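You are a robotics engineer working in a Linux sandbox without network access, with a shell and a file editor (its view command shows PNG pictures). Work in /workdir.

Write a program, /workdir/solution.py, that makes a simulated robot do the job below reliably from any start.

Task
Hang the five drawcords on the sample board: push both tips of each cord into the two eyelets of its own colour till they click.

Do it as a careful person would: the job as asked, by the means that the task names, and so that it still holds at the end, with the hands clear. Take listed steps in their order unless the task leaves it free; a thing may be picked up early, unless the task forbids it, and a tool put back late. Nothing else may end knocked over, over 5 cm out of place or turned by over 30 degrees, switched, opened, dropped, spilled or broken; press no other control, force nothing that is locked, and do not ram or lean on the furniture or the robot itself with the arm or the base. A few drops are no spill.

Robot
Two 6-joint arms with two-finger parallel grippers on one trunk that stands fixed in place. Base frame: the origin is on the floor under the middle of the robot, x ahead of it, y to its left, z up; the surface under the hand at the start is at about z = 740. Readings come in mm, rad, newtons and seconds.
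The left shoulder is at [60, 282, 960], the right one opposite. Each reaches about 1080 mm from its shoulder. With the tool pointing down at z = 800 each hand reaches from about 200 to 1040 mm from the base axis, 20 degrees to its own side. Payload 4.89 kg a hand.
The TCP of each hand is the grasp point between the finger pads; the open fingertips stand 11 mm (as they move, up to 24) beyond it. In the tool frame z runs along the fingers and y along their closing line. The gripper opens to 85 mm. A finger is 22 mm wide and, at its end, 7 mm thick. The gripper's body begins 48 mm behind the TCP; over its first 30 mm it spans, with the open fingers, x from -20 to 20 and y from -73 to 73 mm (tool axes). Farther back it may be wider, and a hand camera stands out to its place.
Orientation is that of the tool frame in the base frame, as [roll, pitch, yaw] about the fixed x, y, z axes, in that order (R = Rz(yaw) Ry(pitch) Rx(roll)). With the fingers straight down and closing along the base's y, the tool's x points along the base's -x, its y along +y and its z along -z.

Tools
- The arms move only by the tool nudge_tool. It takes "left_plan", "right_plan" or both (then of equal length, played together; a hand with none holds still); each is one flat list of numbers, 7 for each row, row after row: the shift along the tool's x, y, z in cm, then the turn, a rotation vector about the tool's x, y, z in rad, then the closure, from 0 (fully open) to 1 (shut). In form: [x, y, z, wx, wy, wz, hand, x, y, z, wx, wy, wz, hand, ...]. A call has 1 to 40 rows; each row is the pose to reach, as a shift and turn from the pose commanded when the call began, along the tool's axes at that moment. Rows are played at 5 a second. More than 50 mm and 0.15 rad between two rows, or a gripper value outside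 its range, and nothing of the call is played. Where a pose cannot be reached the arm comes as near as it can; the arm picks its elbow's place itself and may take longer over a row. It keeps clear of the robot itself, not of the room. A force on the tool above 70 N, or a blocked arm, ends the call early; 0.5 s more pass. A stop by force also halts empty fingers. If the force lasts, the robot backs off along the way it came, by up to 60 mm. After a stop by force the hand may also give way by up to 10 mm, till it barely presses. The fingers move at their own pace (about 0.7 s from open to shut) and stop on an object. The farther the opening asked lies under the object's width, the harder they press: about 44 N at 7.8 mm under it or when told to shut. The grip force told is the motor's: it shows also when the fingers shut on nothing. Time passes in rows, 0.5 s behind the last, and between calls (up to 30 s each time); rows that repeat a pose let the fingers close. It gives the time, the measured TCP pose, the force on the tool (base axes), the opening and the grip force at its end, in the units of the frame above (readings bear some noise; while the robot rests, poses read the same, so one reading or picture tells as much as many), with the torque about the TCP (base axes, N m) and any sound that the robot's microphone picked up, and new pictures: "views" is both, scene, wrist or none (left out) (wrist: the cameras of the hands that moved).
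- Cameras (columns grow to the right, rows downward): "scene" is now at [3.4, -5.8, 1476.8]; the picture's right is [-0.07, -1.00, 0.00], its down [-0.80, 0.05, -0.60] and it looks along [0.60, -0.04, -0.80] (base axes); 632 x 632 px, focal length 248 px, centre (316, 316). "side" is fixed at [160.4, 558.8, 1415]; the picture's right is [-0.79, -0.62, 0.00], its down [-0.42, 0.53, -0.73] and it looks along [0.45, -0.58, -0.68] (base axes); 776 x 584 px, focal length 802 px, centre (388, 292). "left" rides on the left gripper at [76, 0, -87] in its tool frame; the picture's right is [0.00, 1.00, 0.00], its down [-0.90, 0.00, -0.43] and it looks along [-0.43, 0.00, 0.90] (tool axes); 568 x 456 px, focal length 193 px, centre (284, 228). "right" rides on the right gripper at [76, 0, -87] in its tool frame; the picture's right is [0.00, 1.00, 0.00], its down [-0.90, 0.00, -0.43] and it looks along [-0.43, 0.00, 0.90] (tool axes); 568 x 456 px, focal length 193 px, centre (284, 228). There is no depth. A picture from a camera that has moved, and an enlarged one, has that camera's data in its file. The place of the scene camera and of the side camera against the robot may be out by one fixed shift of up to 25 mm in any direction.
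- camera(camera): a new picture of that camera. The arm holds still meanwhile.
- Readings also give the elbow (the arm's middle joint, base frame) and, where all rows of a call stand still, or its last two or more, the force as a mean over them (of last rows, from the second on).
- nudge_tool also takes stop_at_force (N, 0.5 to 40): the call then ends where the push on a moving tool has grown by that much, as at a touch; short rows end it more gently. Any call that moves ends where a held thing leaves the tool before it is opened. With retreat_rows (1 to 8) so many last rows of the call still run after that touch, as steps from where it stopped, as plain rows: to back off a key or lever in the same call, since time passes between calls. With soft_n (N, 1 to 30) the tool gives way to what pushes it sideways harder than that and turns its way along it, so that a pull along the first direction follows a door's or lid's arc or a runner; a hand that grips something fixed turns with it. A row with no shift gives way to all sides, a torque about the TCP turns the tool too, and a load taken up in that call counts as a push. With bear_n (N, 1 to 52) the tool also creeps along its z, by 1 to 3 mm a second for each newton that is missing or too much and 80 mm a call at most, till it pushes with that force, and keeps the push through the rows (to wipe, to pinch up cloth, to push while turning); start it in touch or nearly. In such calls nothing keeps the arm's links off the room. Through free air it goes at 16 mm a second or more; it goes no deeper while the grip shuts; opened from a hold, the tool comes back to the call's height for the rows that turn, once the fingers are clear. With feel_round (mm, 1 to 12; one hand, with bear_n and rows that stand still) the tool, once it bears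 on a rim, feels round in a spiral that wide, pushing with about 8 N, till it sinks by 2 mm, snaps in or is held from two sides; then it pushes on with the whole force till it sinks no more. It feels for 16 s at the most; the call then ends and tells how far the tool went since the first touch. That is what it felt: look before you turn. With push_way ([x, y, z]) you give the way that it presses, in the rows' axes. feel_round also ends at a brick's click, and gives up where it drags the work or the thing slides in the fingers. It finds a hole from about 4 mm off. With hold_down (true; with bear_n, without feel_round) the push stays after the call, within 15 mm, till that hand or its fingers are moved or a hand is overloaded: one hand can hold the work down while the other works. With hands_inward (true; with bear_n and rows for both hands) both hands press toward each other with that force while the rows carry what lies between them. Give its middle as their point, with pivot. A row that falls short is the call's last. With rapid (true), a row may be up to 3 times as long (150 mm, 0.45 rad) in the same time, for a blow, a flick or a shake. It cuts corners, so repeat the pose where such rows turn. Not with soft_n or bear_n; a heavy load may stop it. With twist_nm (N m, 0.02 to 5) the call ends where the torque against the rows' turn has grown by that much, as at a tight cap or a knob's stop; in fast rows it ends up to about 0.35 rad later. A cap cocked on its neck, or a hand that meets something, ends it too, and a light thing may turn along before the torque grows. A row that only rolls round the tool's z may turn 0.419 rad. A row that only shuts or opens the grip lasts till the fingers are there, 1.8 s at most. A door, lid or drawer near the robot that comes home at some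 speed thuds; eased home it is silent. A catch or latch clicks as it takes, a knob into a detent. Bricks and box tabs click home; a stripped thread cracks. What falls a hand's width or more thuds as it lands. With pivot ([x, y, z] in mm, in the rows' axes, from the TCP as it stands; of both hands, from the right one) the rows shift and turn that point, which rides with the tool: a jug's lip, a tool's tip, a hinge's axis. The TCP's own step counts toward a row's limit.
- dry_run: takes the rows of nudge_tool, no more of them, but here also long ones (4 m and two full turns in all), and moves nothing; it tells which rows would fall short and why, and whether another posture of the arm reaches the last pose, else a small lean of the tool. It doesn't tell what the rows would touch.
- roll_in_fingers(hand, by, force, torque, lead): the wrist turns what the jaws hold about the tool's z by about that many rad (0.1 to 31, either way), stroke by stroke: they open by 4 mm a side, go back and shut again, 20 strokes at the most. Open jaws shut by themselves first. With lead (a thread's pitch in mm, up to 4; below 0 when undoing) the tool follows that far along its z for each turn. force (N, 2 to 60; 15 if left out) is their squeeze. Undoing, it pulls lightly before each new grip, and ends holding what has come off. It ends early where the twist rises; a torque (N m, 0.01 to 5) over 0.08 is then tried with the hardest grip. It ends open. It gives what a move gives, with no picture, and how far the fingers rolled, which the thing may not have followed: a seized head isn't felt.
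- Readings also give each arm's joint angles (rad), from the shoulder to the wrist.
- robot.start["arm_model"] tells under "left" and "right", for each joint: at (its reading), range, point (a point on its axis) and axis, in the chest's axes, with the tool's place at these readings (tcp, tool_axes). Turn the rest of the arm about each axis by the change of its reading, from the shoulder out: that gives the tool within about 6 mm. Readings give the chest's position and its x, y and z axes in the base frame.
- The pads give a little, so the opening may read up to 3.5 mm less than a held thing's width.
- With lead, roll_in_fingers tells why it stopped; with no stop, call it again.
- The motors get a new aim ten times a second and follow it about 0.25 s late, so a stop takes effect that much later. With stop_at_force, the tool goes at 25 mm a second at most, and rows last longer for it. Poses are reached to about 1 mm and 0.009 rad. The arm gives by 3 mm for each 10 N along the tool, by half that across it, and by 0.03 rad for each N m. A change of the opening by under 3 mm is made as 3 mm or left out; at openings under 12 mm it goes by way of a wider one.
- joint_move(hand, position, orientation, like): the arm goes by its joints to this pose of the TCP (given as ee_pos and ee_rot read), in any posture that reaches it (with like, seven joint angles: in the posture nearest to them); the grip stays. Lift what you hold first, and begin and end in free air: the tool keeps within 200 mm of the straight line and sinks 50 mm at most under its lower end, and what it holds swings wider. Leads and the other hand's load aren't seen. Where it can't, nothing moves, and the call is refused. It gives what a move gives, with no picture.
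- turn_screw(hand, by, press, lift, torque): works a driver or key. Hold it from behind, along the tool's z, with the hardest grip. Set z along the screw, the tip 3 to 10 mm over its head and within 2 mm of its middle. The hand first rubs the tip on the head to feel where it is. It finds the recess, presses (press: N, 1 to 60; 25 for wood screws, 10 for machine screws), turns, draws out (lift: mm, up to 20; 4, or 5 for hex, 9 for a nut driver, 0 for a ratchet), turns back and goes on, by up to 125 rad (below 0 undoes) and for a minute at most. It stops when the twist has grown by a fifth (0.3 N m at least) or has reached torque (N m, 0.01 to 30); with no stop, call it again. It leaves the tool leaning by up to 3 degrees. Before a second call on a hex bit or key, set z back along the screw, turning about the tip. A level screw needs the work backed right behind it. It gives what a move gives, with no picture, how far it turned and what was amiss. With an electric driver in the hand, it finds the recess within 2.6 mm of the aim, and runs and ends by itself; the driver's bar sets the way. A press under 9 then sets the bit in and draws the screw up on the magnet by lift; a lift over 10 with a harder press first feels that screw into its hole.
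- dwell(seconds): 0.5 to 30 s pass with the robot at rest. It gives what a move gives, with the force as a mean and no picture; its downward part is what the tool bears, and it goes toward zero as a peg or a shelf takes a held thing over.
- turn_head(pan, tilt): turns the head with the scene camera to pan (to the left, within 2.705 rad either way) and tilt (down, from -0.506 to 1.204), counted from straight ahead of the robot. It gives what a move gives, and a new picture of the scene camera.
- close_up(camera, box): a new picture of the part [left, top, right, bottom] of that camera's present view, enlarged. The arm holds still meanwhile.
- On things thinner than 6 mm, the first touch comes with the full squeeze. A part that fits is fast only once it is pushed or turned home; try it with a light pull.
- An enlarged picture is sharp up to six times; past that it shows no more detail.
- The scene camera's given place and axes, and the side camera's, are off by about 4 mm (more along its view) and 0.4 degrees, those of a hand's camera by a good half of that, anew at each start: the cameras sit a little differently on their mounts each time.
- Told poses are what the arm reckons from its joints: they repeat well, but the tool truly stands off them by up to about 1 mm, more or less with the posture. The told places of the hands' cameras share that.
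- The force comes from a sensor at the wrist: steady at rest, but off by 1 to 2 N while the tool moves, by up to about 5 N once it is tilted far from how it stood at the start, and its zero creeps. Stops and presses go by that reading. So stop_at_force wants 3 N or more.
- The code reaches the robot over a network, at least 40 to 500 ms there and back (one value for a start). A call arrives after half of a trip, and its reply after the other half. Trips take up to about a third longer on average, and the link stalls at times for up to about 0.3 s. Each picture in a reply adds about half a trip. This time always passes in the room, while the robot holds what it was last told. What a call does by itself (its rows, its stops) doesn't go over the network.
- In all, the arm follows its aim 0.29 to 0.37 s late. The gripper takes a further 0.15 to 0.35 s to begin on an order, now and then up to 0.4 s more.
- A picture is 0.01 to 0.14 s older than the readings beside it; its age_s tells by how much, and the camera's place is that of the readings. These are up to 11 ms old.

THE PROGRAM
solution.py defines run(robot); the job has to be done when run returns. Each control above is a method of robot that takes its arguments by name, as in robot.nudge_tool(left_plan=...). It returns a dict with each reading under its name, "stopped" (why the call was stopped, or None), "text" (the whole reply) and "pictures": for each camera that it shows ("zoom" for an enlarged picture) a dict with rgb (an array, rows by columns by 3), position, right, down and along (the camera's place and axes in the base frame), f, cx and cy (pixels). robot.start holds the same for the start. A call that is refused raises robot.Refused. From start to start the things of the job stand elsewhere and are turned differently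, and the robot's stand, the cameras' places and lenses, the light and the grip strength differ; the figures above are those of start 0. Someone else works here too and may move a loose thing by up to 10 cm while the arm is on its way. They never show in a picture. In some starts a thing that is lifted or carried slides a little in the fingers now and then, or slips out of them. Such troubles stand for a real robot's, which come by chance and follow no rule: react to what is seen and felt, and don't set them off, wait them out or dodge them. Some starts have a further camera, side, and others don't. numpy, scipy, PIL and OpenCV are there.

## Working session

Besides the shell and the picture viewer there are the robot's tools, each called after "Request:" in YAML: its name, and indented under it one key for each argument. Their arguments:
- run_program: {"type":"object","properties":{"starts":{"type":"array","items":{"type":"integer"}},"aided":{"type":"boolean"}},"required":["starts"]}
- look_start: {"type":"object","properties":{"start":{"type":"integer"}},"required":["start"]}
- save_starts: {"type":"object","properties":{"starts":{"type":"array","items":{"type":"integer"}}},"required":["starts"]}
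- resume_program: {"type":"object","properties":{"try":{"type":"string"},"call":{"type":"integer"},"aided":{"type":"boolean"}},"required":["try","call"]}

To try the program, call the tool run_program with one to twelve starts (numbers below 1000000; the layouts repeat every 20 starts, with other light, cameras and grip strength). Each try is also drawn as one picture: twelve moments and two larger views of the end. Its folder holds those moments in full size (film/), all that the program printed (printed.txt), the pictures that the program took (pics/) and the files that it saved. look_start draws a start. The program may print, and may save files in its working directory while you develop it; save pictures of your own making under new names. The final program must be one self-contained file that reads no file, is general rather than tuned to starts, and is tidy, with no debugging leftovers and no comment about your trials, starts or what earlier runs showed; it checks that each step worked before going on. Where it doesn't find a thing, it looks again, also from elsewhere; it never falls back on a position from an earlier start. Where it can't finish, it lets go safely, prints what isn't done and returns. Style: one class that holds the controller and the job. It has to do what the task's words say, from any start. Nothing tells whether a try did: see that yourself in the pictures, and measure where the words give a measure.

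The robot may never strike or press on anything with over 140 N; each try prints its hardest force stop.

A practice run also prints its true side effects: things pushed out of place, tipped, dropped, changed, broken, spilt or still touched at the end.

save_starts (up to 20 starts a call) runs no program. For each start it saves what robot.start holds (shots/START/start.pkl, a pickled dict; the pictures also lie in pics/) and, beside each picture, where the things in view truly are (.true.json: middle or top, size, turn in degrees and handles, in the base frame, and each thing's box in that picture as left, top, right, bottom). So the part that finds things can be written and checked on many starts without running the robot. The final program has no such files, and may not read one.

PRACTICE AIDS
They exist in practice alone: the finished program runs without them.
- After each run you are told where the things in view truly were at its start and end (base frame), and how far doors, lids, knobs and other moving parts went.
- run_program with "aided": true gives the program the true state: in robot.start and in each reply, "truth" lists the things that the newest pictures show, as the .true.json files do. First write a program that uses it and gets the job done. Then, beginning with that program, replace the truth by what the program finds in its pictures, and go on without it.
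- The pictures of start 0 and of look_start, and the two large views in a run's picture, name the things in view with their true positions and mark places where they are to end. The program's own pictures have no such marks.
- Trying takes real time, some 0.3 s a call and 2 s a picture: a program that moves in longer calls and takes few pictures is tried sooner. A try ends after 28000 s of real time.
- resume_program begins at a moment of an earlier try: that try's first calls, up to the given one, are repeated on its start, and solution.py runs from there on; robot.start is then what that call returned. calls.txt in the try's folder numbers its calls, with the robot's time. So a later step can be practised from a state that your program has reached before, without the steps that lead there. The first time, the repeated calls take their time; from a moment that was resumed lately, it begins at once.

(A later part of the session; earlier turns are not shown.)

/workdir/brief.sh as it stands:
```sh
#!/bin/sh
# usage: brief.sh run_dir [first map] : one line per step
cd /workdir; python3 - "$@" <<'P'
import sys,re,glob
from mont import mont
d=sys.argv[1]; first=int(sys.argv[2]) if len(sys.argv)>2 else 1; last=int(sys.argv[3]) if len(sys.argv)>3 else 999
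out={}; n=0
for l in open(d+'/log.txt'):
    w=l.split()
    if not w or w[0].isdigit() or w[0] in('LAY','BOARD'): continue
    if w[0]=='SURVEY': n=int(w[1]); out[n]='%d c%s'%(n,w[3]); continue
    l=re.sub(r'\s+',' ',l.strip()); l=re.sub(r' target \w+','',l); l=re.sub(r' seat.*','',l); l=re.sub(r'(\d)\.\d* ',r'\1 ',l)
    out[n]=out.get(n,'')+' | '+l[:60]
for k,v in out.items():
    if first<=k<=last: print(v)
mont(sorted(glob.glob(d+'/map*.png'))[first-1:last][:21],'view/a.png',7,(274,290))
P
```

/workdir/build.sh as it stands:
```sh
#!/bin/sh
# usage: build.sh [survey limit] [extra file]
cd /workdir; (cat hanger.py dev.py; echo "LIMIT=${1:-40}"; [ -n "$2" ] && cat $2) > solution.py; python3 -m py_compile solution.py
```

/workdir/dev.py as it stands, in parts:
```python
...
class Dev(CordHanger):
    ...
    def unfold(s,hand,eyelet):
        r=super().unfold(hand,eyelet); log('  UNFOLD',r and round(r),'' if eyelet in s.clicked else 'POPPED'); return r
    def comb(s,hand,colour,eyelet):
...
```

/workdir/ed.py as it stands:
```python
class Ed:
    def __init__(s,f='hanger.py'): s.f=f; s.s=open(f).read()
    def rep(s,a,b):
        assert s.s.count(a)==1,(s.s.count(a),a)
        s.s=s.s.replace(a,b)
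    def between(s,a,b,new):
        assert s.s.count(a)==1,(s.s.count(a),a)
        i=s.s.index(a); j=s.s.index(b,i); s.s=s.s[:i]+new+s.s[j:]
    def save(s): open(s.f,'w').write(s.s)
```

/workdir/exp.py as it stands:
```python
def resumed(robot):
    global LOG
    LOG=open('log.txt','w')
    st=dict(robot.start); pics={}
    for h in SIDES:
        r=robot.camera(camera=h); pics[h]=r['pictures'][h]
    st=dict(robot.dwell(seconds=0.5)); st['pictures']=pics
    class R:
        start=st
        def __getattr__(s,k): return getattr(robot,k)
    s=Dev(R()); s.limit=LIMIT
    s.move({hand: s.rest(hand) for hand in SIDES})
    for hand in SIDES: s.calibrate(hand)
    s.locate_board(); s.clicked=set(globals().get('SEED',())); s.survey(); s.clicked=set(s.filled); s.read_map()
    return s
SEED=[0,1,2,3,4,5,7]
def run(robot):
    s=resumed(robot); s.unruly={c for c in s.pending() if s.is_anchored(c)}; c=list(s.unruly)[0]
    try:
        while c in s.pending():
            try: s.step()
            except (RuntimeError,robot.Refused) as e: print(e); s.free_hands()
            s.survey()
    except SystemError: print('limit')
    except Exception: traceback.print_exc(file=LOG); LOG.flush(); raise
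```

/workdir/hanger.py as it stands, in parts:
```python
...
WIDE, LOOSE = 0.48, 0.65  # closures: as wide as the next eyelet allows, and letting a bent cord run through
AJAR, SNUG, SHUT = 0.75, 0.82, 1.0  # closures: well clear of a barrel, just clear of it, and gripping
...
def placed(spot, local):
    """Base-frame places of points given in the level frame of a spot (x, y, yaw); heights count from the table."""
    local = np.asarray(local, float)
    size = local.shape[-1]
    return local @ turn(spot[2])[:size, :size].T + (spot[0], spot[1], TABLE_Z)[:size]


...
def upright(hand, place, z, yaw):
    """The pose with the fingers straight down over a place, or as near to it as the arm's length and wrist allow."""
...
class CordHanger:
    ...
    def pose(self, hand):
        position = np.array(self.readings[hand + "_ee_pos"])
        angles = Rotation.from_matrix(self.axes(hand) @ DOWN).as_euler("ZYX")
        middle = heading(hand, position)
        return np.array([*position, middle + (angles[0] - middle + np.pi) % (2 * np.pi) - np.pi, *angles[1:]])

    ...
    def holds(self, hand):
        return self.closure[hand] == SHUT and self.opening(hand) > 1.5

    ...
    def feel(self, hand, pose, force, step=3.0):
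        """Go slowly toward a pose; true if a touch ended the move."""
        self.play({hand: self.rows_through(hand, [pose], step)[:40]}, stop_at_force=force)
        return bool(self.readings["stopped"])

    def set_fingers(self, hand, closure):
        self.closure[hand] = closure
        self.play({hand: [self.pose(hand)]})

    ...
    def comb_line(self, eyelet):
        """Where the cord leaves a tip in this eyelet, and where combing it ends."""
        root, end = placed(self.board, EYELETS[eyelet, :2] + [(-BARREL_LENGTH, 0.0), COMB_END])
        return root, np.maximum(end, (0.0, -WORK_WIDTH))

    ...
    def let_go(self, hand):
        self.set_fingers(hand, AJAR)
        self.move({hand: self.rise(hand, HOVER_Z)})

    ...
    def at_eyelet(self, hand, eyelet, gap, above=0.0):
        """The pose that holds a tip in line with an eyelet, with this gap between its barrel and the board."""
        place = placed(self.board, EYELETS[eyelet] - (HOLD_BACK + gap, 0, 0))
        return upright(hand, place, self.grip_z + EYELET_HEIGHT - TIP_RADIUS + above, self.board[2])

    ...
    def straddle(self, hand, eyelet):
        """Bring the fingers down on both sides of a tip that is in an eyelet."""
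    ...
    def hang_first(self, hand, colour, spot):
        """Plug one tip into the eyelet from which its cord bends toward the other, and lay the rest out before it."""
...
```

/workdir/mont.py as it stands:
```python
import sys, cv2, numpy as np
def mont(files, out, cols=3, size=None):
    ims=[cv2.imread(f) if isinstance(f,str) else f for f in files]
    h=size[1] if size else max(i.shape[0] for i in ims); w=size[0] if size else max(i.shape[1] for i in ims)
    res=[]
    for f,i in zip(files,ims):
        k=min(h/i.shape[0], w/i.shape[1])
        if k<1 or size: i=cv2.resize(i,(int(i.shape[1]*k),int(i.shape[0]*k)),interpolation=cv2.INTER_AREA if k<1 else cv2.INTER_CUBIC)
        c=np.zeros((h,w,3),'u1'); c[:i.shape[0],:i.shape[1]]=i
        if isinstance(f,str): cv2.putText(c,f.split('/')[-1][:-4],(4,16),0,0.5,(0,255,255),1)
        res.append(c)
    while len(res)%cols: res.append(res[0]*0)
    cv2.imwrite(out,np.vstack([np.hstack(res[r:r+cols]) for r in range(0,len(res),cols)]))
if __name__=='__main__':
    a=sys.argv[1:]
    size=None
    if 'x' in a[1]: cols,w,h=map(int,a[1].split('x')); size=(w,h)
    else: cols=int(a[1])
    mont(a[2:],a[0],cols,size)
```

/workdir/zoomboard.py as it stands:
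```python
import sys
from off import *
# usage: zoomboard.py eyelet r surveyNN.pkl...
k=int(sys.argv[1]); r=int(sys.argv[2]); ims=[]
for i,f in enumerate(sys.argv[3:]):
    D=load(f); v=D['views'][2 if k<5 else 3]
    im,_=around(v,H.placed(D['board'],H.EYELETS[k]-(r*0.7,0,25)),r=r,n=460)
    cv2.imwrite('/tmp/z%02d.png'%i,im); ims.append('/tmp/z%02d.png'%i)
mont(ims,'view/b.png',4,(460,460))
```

View /workdir/view/a.png

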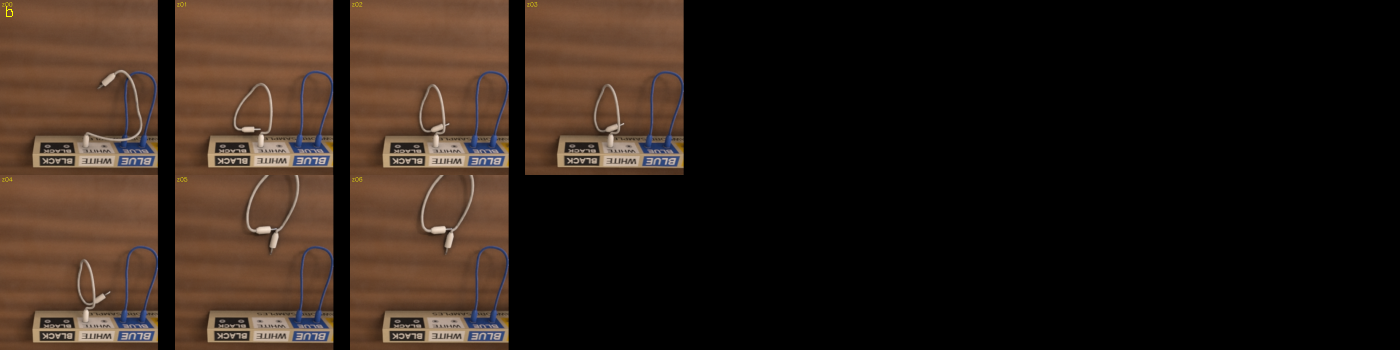

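```bash
cd /workdir && python3 - <<'P'
from ed import Ed
e=Ed()
e.between('''    def unfold(self''','''    def hang_first(self''','''    def unfold(self, hand, eyelet):
        """Sweep the cord behind a straddled tip into line with it, pinch it there and draw it lightly taut."""
        self.set_fingers(hand, WIDE)
        for gap, above in ((1.0, -12.0), (45.0, -20.0), (85.0, -22.0)):
            if self.feel(hand, self.at_eyelet(hand, eyelet, gap, above), 12.0, step=4.0):
                return
        self.set_fingers(hand, SHUT)
        if not self.holds(hand):  # a cord that droops passes under the pads
            self.pinch_at(hand, self.at_eyelet(hand, eyelet, 85.0, -46.0), WIDE)
        if self.holds(hand) and not self.feel(hand, self.at_eyelet(hand, eyelet, 85.0, -15.0), 5.0, step=5.0):
            self.feel(hand, self.at_eyelet(hand, eyelet, 112.0, -15.0), 3.0, step=0.7)

    def pinch_at(self, hand, pose, closure):
        """Open the fingers this far, feel the way to a pose and shut them there."""
        self.set_fingers(hand, closure)
        self.feel(hand, pose, 5.0, step=4.0)
        self.set_fingers(hand, SHUT)

    def comb(self, hand, colour, eyelet):
        """Let a cord that hangs by one tip run through the fingers along the table, and draw it taut on the way.

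        This takes out its bends, opens a fold at its free tip and leaves that tip on the open table.
        """
        root, end = self.comb_line(eyelet)
        length, yaw = np.linalg.norm(end - root), np.arctan2(*(root - end)[::-1])

        def draw(distance, force, step):
            return self.feel(hand, upright(hand, placed((*root, yaw), (-distance, 0.0)), self.grip_z, yaw), force, step)

        def drawn():
            return np.linalg.norm(self.pose(hand)[:2] - root)

        def slide(closure, distance):
            self.set_fingers(hand, closure)
            return any(not draw(distance, 4.0, 5.0) for _ in range(6))

        self.combs[colour] += 1
        self.balks = 0
        self.misses.clear()
        self.straddle(hand, eyelet)
        self.unfold(hand, eyelet)
        if self.holds(hand):  # take the cord with the fingers' ends, so that it comes down to the table with them
            self.pinch_at(hand, self.at_eyelet(hand, eyelet, 85.0, -8.0), LOOSE)
            if not self.holds(hand):
                self.pinch_at(hand, self.at_eyelet(hand, eyelet, 85.0, -38.0), LOOSE)
        if self.holds(hand):
            draw(drawn() - 12.0, 4.0, 5.0)
            slide(LOOSE, 0.57 * length)
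            self.set_fingers(hand, SHUT)
        if self.holds(hand):
            draw(drawn() + 30.0, 3.0, 0.8)
            slide(SNUG, length)
        self.let_go(hand)

''')
e.save()
P
sed -i "s/r=super().unfold(hand,eyelet); log('  UNFOLD',r and round(r),/r=super().unfold(hand,eyelet); log('  UNFOLD',s.holds(hand),/" dev.py; ./build.sh 7 exp.py
```

```text
(no output)
```

Request:
resume_program:
  try: "runs/037_start55"
  call: 307
  aided: true

```text
start 55: the program ran to its end; ended at 801 s after 160 calls; force stops 0; side effects: none; picture: runs/044_start55/film.png
truly, at the start (base frame, mm): red drawcord middle [489.0, 52.0, 743.0]; red cord tip middle [571.0, 86.0, 746.0], turned -81.0 degrees; red cord tip middle [577.0, 45.0, 746.0], turned -81.0 degrees; yellow drawcord middle [497.0, 161.0, 743.0]; yellow cord tip middle [568.0, 214.0, 746.0], turned -67.0 degrees; yellow cord tip middle [585.0, 175.0, 746.0], turned -67.0 degrees; blue drawcord middle [501.0, -95.0, 743.0]; blue cord tip middle [588.0, -73.0, 746.0], turned -90.0 degrees; blue cord tip middle [588.0, -115.0, 746.0], turned -90.0 degrees; white drawcord middle [929.0, -96.0, 761.0]; white cord tip middle [962.0, -68.0, 746.0], turned 34.0 degrees; white cord tip middle [969.0, -43.0, 747.0], turned 33.0 degrees; black drawcord middle [540.0, -207.0, 743.0]; black cord tip middle [628.0, -218.0, 746.0], turned -111.0 degrees; black cord tip middle [613.0, -258.0, 746.0], turned -111.0 degrees; large lock spring middle [500.0, 290.0, 763.0], turned -90.0 degrees
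truly, at the end (base frame, mm): red drawcord middle [598.0, 153.0, 780.0]; red cord tip middle [684.0, 172.0, 792.0], turned -90.0 degrees; red cord tip middle [684.0, 132.0, 792.0], turned -90.0 degrees; yellow drawcord middle [599.0, 72.0, 778.0]; yellow cord tip middle [683.0, 92.0, 792.0], turned -90.0 degrees; yellow cord tip middle [684.0, 52.0, 792.0], turned -90.0 degrees; blue drawcord middle [599.0, -7.0, 780.0]; blue cord tip middle [684.0, 12.0, 792.0], turned -90.0 degrees; blue cord tip middle [684.0, -28.0, 792.0], turned -90.0 degrees; white drawcord middle [515.0, -116.0, 757.0]; white cord tip middle [560.0, -144.0, 747.0], turned 25.0 degrees; white cord tip middle [593.0, -123.0, 749.0], turned 30.0 degrees; black drawcord middle [320.0, 85.0, 743.0]; black cord tip middle [383.0, 1.0, 746.0], turned -165.0 degrees; black cord tip middle [247.0, 6.0, 746.0], turned 159.0 degrees; large lock spring middle [500.0, 328.0, 763.0], turned -90.0 degrees
the fingers missed the white cord
a move was stopped: stopped in row 14 (right hand): the held thing left the tool; the commanded pose is now the measured one
limit
```

```bash
cd /workdir && ./brief.sh runs/044_start55 | cut -c1-200; awk '/^SURVEY 1 /,/^SURVEY 2 /' runs/044_start55/log.txt | grep -v " l " | sed 's/  */ /g; s/err \[[^]]*\]//; s/{.*//' | sed -n 13,36p; python3 zoomboard.py 7 170 runs/044_start55/survey0*.pkl;  python3 mont.py view/a.png 1x1400x350 view/b.png
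```

```text
1 c24 | FREE white 7 [-120 33.] -48 | COMB right 7 | UNFOLD True | end [-98 0.]
2 c47 | FREE white 7 [-33 -1.] 76 | COMB right 7 | UNFOLD True | end [-99 -0.]
3 c73 | FREE white 7 [-50 21.] -92 | COMB right 7 | UNFOLD False | end [-14 0.]
4 c85 | FREE white 7 [-50 21.] -91 | COMB right 7 | UNFOLD True | end [-99 -0.]
5 c111 | FREE white 7 [-54 52.] 101 | UNPLUG right 7
6 c125 | PICK right white [419 -43 0.35] pinch | SETBACK the fingers missed the white cord
7 c143 | PICK right white [ 583 -147 -0.58] tip | SIGHT yaw 86 h 10 tilt -19 | SETBACK a move was stopped: stopped in row 14 (right hand): 
 UNFOLD True 
 34 595.9 r 1 [ 588.5 -109.1 796.3 0.01 0. 0. ]  F [0.9, -0.2, -0.5] w 30.0 
 35 597.2 r 3 [ 592.8 -109.3 803.7 -0. 0. 0. ]  F [-0.3, -0.2, -0.6] w 30.0 
 36 598.9 r 1 [ 592.7 -109.3 803.6 -0. 0. 0. ]  F [-0.3, 0.0, -0.4] w 0.0 
 37 600.5 r 1 [ 592.7 -109.2 803.6 -0. 0. 0. ]  F [-0.2, -0.1, -0.6] w 30.0 
 38 602.8 r 8 [ 592.7 -108.2 773.5 0.01 0. 0. ]  F [0.6, 0.3, 0.3] w 30.0 
 39 604.3 r 1 [ 593.6 -108.2 773.9 0.01 0. 0. ]  F [0.4, 0.5, 0.2] w 0.0 
 40 605.6 r 1 [ 593.6 -108.2 774. 0.01 0. 0. ]  F [0.4, 0.3, 0.3] w 20.8 
 41 607.1 r 4 [ 593.8 -108.3 879.6 0.01 0. 0. ]  F [0.6, -0.3, -0.4] w 20.8 
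 end [-98. 0.]
 42 609.3 r 7 [ 551.8 -178.3 1120.2 0. 0.25 -0. ]  F [0.8, -1.0, -0.8] w 20.8 
 45 611.1 r 3 [ 553.1 -178.1 1120.3 0. -0.1 0. ]  F [0.2, 0.4, -0.1] w 20.8 
SURVEY 2 call 47 t 611.1 cpu 0.8 filled [0, 1, 2, 3, 4, 5, 7] clicked 7 edge -503.0 
```

View /workdir/view/a.png

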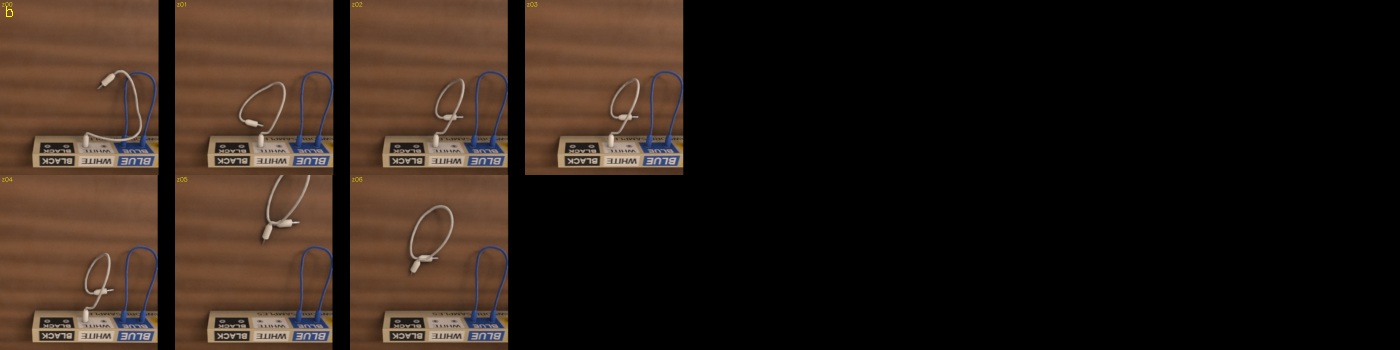

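```bash
cd /workdir && python3 - <<'P'
from ed import Ed
e=Ed()
e.rep('''            self.pinch_at(hand, self.at_eyelet(hand, eyelet, 85.0, -46.0), WIDE)
''','''            self.set_fingers(hand, WIDE)
            self.feel(hand, self.at_eyelet(hand, eyelet, 85.0, -46.0), 5.0, step=4.0)
            self.set_fingers(hand, SHUT)
''')
e.between('''    def pinch_at(self''','''    def comb(self''','')
e.between('''        if self.holds(hand):  # take the cord with''','''    def hang_first''','''        if self.holds(hand):
            draw(drawn() - 12.0, 4.0, 5.0)
            slide(LOOSE, 0.57 * length)
            self.set_fingers(hand, SHUT)
            if self.holds(hand):
                draw(drawn() + 30.0, 3.0, 0.8)
            slide(SNUG, length)
        self.let_go(hand)

''')
e.rep("return any(not draw(distance, 4.0, 5.0) for _ in range(6))","return any(not draw(distance, 6.0, 5.0) for _ in range(4))")
e.save()
P
./build.sh 7 exp.py
```

```text
(no output)
```

Request:
resume_program:
  try: "runs/037_start55"
  call: 307
  aided: true

```text
start 55: the program ran to its end; ended at 669 s after 86 calls; force stops 0; side effects: none; picture: runs/045_start55/film.png
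truly, at the start (base frame, mm): red drawcord middle [489.0, 52.0, 743.0]; red cord tip middle [571.0, 86.0, 746.0], turned -81.0 degrees; red cord tip middle [577.0, 45.0, 746.0], turned -81.0 degrees; yellow drawcord middle [497.0, 161.0, 743.0]; yellow cord tip middle [568.0, 214.0, 746.0], turned -67.0 degrees; yellow cord tip middle [585.0, 175.0, 746.0], turned -67.0 degrees; blue drawcord middle [501.0, -95.0, 743.0]; blue cord tip middle [588.0, -73.0, 746.0], turned -90.0 degrees; blue cord tip middle [588.0, -115.0, 746.0], turned -90.0 degrees; white drawcord middle [929.0, -96.0, 761.0]; white cord tip middle [962.0, -68.0, 746.0], turned 34.0 degrees; white cord tip middle [969.0, -43.0, 747.0], turned 33.0 degrees; black drawcord middle [540.0, -207.0, 743.0]; black cord tip middle [628.0, -218.0, 746.0], turned -111.0 degrees; black cord tip middle [613.0, -258.0, 746.0], turned -111.0 degrees; large lock spring middle [500.0, 290.0, 763.0], turned -90.0 degrees
truly, at the end (base frame, mm): red drawcord middle [598.0, 153.0, 780.0]; red cord tip middle [684.0, 172.0, 792.0], turned -90.0 degrees; red cord tip middle [684.0, 132.0, 792.0], turned -90.0 degrees; yellow drawcord middle [599.0, 72.0, 778.0]; yellow cord tip middle [683.0, 92.0, 792.0], turned -90.0 degrees; yellow cord tip middle [684.0, 52.0, 792.0], turned -90.0 degrees; blue drawcord middle [601.0, -9.0, 772.0]; blue cord tip middle [684.0, 12.0, 792.0], turned -90.0 degrees; blue cord tip middle [684.0, -28.0, 792.0], turned -90.0 degrees; white drawcord middle [626.0, -48.0, 783.0]; white cord tip middle [684.0, -68.0, 792.0], turned 123.0 degrees; white cord tip middle [684.0, -108.0, 792.0], turned -92.0 degrees; black drawcord middle [320.0, 85.0, 743.0]; black cord tip middle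 [383.0, 1.0, 746.0], turned -165.0 degrees; black cord tip middle [247.0, 6.0, 746.0], turned 159.0 degrees; large lock spring middle [500.0, 290.0, 763.0], turned -90.0 degrees
```

```bash
cd /workdir && ./brief.sh runs/045_start55 | cut -c1-200; awk '/^SURVEY 1 /,/^SURVEY 2 /' runs/045_start55/log.txt | grep -v " l " | sed 's/  */ /g; s/err \[[^]]*\]//; s/{.*//' | sed -n 13,28p; python3 zoomboard.py 7 170 runs/045_start55/survey0*.pkl;  python3 mont.py view/a.png 1x1400x350 view/b.png
```

```text
1 c29 | FREE white 7 [-120 33.] -47 | COMB right 7 | UNFOLD True | end [-260 -115.]
2 c58 | FREE white 7 [ -89 -108.] -26 | PICK right white [ 589 -209 0 ] tip | SIGHT yaw -28 h 6 tilt 0 | PLUG right 6 True t 5.5 | UNFOLD False
3 c83
 UNFOLD True 
 39 605.1 r 10 [ 605.8 -137. 766.3 0.45 -0. 0. ]  F [0.5, 0.4, 0.8] w 4.0 
 40 606.5 r 1 [ 605.9 -136.7 765.6 0.46 -0. -0. ]  F [0.4, -0.2, 0.5] w 30.0 
 41 609.7 r 23 [ 558.4 -160. 766.5 0.46 0. 0. ]  F [2.6, 0.4, 0.5] w 30.0 
 42 611.3 r 13 [ 547.2 -165.6 766.7 0.46 -0. 0. ]  F [2.5, 1.0, 0.5] w 30.0 
 43 612.6 r 10 [ 541.7 -168.4 766.4 0.46 0. 0. ]  F [3.4, 0.8, 0.5] w 30.0 
 44 614.0 r 9 [ 537.6 -170.3 765.5 0.46 -0. 0. ]  F [3.0, 0.7, 0.3] w 30.0 
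 45 615.7 r 1 [ 537.9 -170. 765.4 0.46 0. 0. ]  F [2.1, 0.4, 0.2] w 0.4 
 46 617.0 r 1 [ 537.1 -170. 765.5 0.46 0. 0. ]  F [1.6, -0.2, 0.1] w 15.6 
 47 622.3 r 35 [ 443.8 -217.3 765.7 0.46 -0.01 -0.01]  F [2.8, 0.7, 0.1] w 15.6 
 48 623.9 r 14 [ 434. -222.7 766. 0.46 -0. -0. ]  F [3.7, 1.3, 0.6] w 15.6 
 49 625.2 r 12 [ 431.4 -223.4 766.1 0.46 -0. -0. ]  F [5.3, 1.9, 1.1] w 15.6 
 50 626.4 r 12 [ 429.9 -224.8 766.4 0.46 -0.01 -0. ]  F [5.9, 2.5, 1.3] w 15.6 
 51 628.2 r 1 [ 431.5 -223.9 767. 0.46 -0.02 -0. ]  F [4.6, 1.7, 0.8] w 21.6 
 52 629.7 r 4 [ 432.1 -223.3 878.1 0.45 0.01 0. ]  F [11.6, 4.9, -3.9] w 21.6 
 end [-260. -115.]
```

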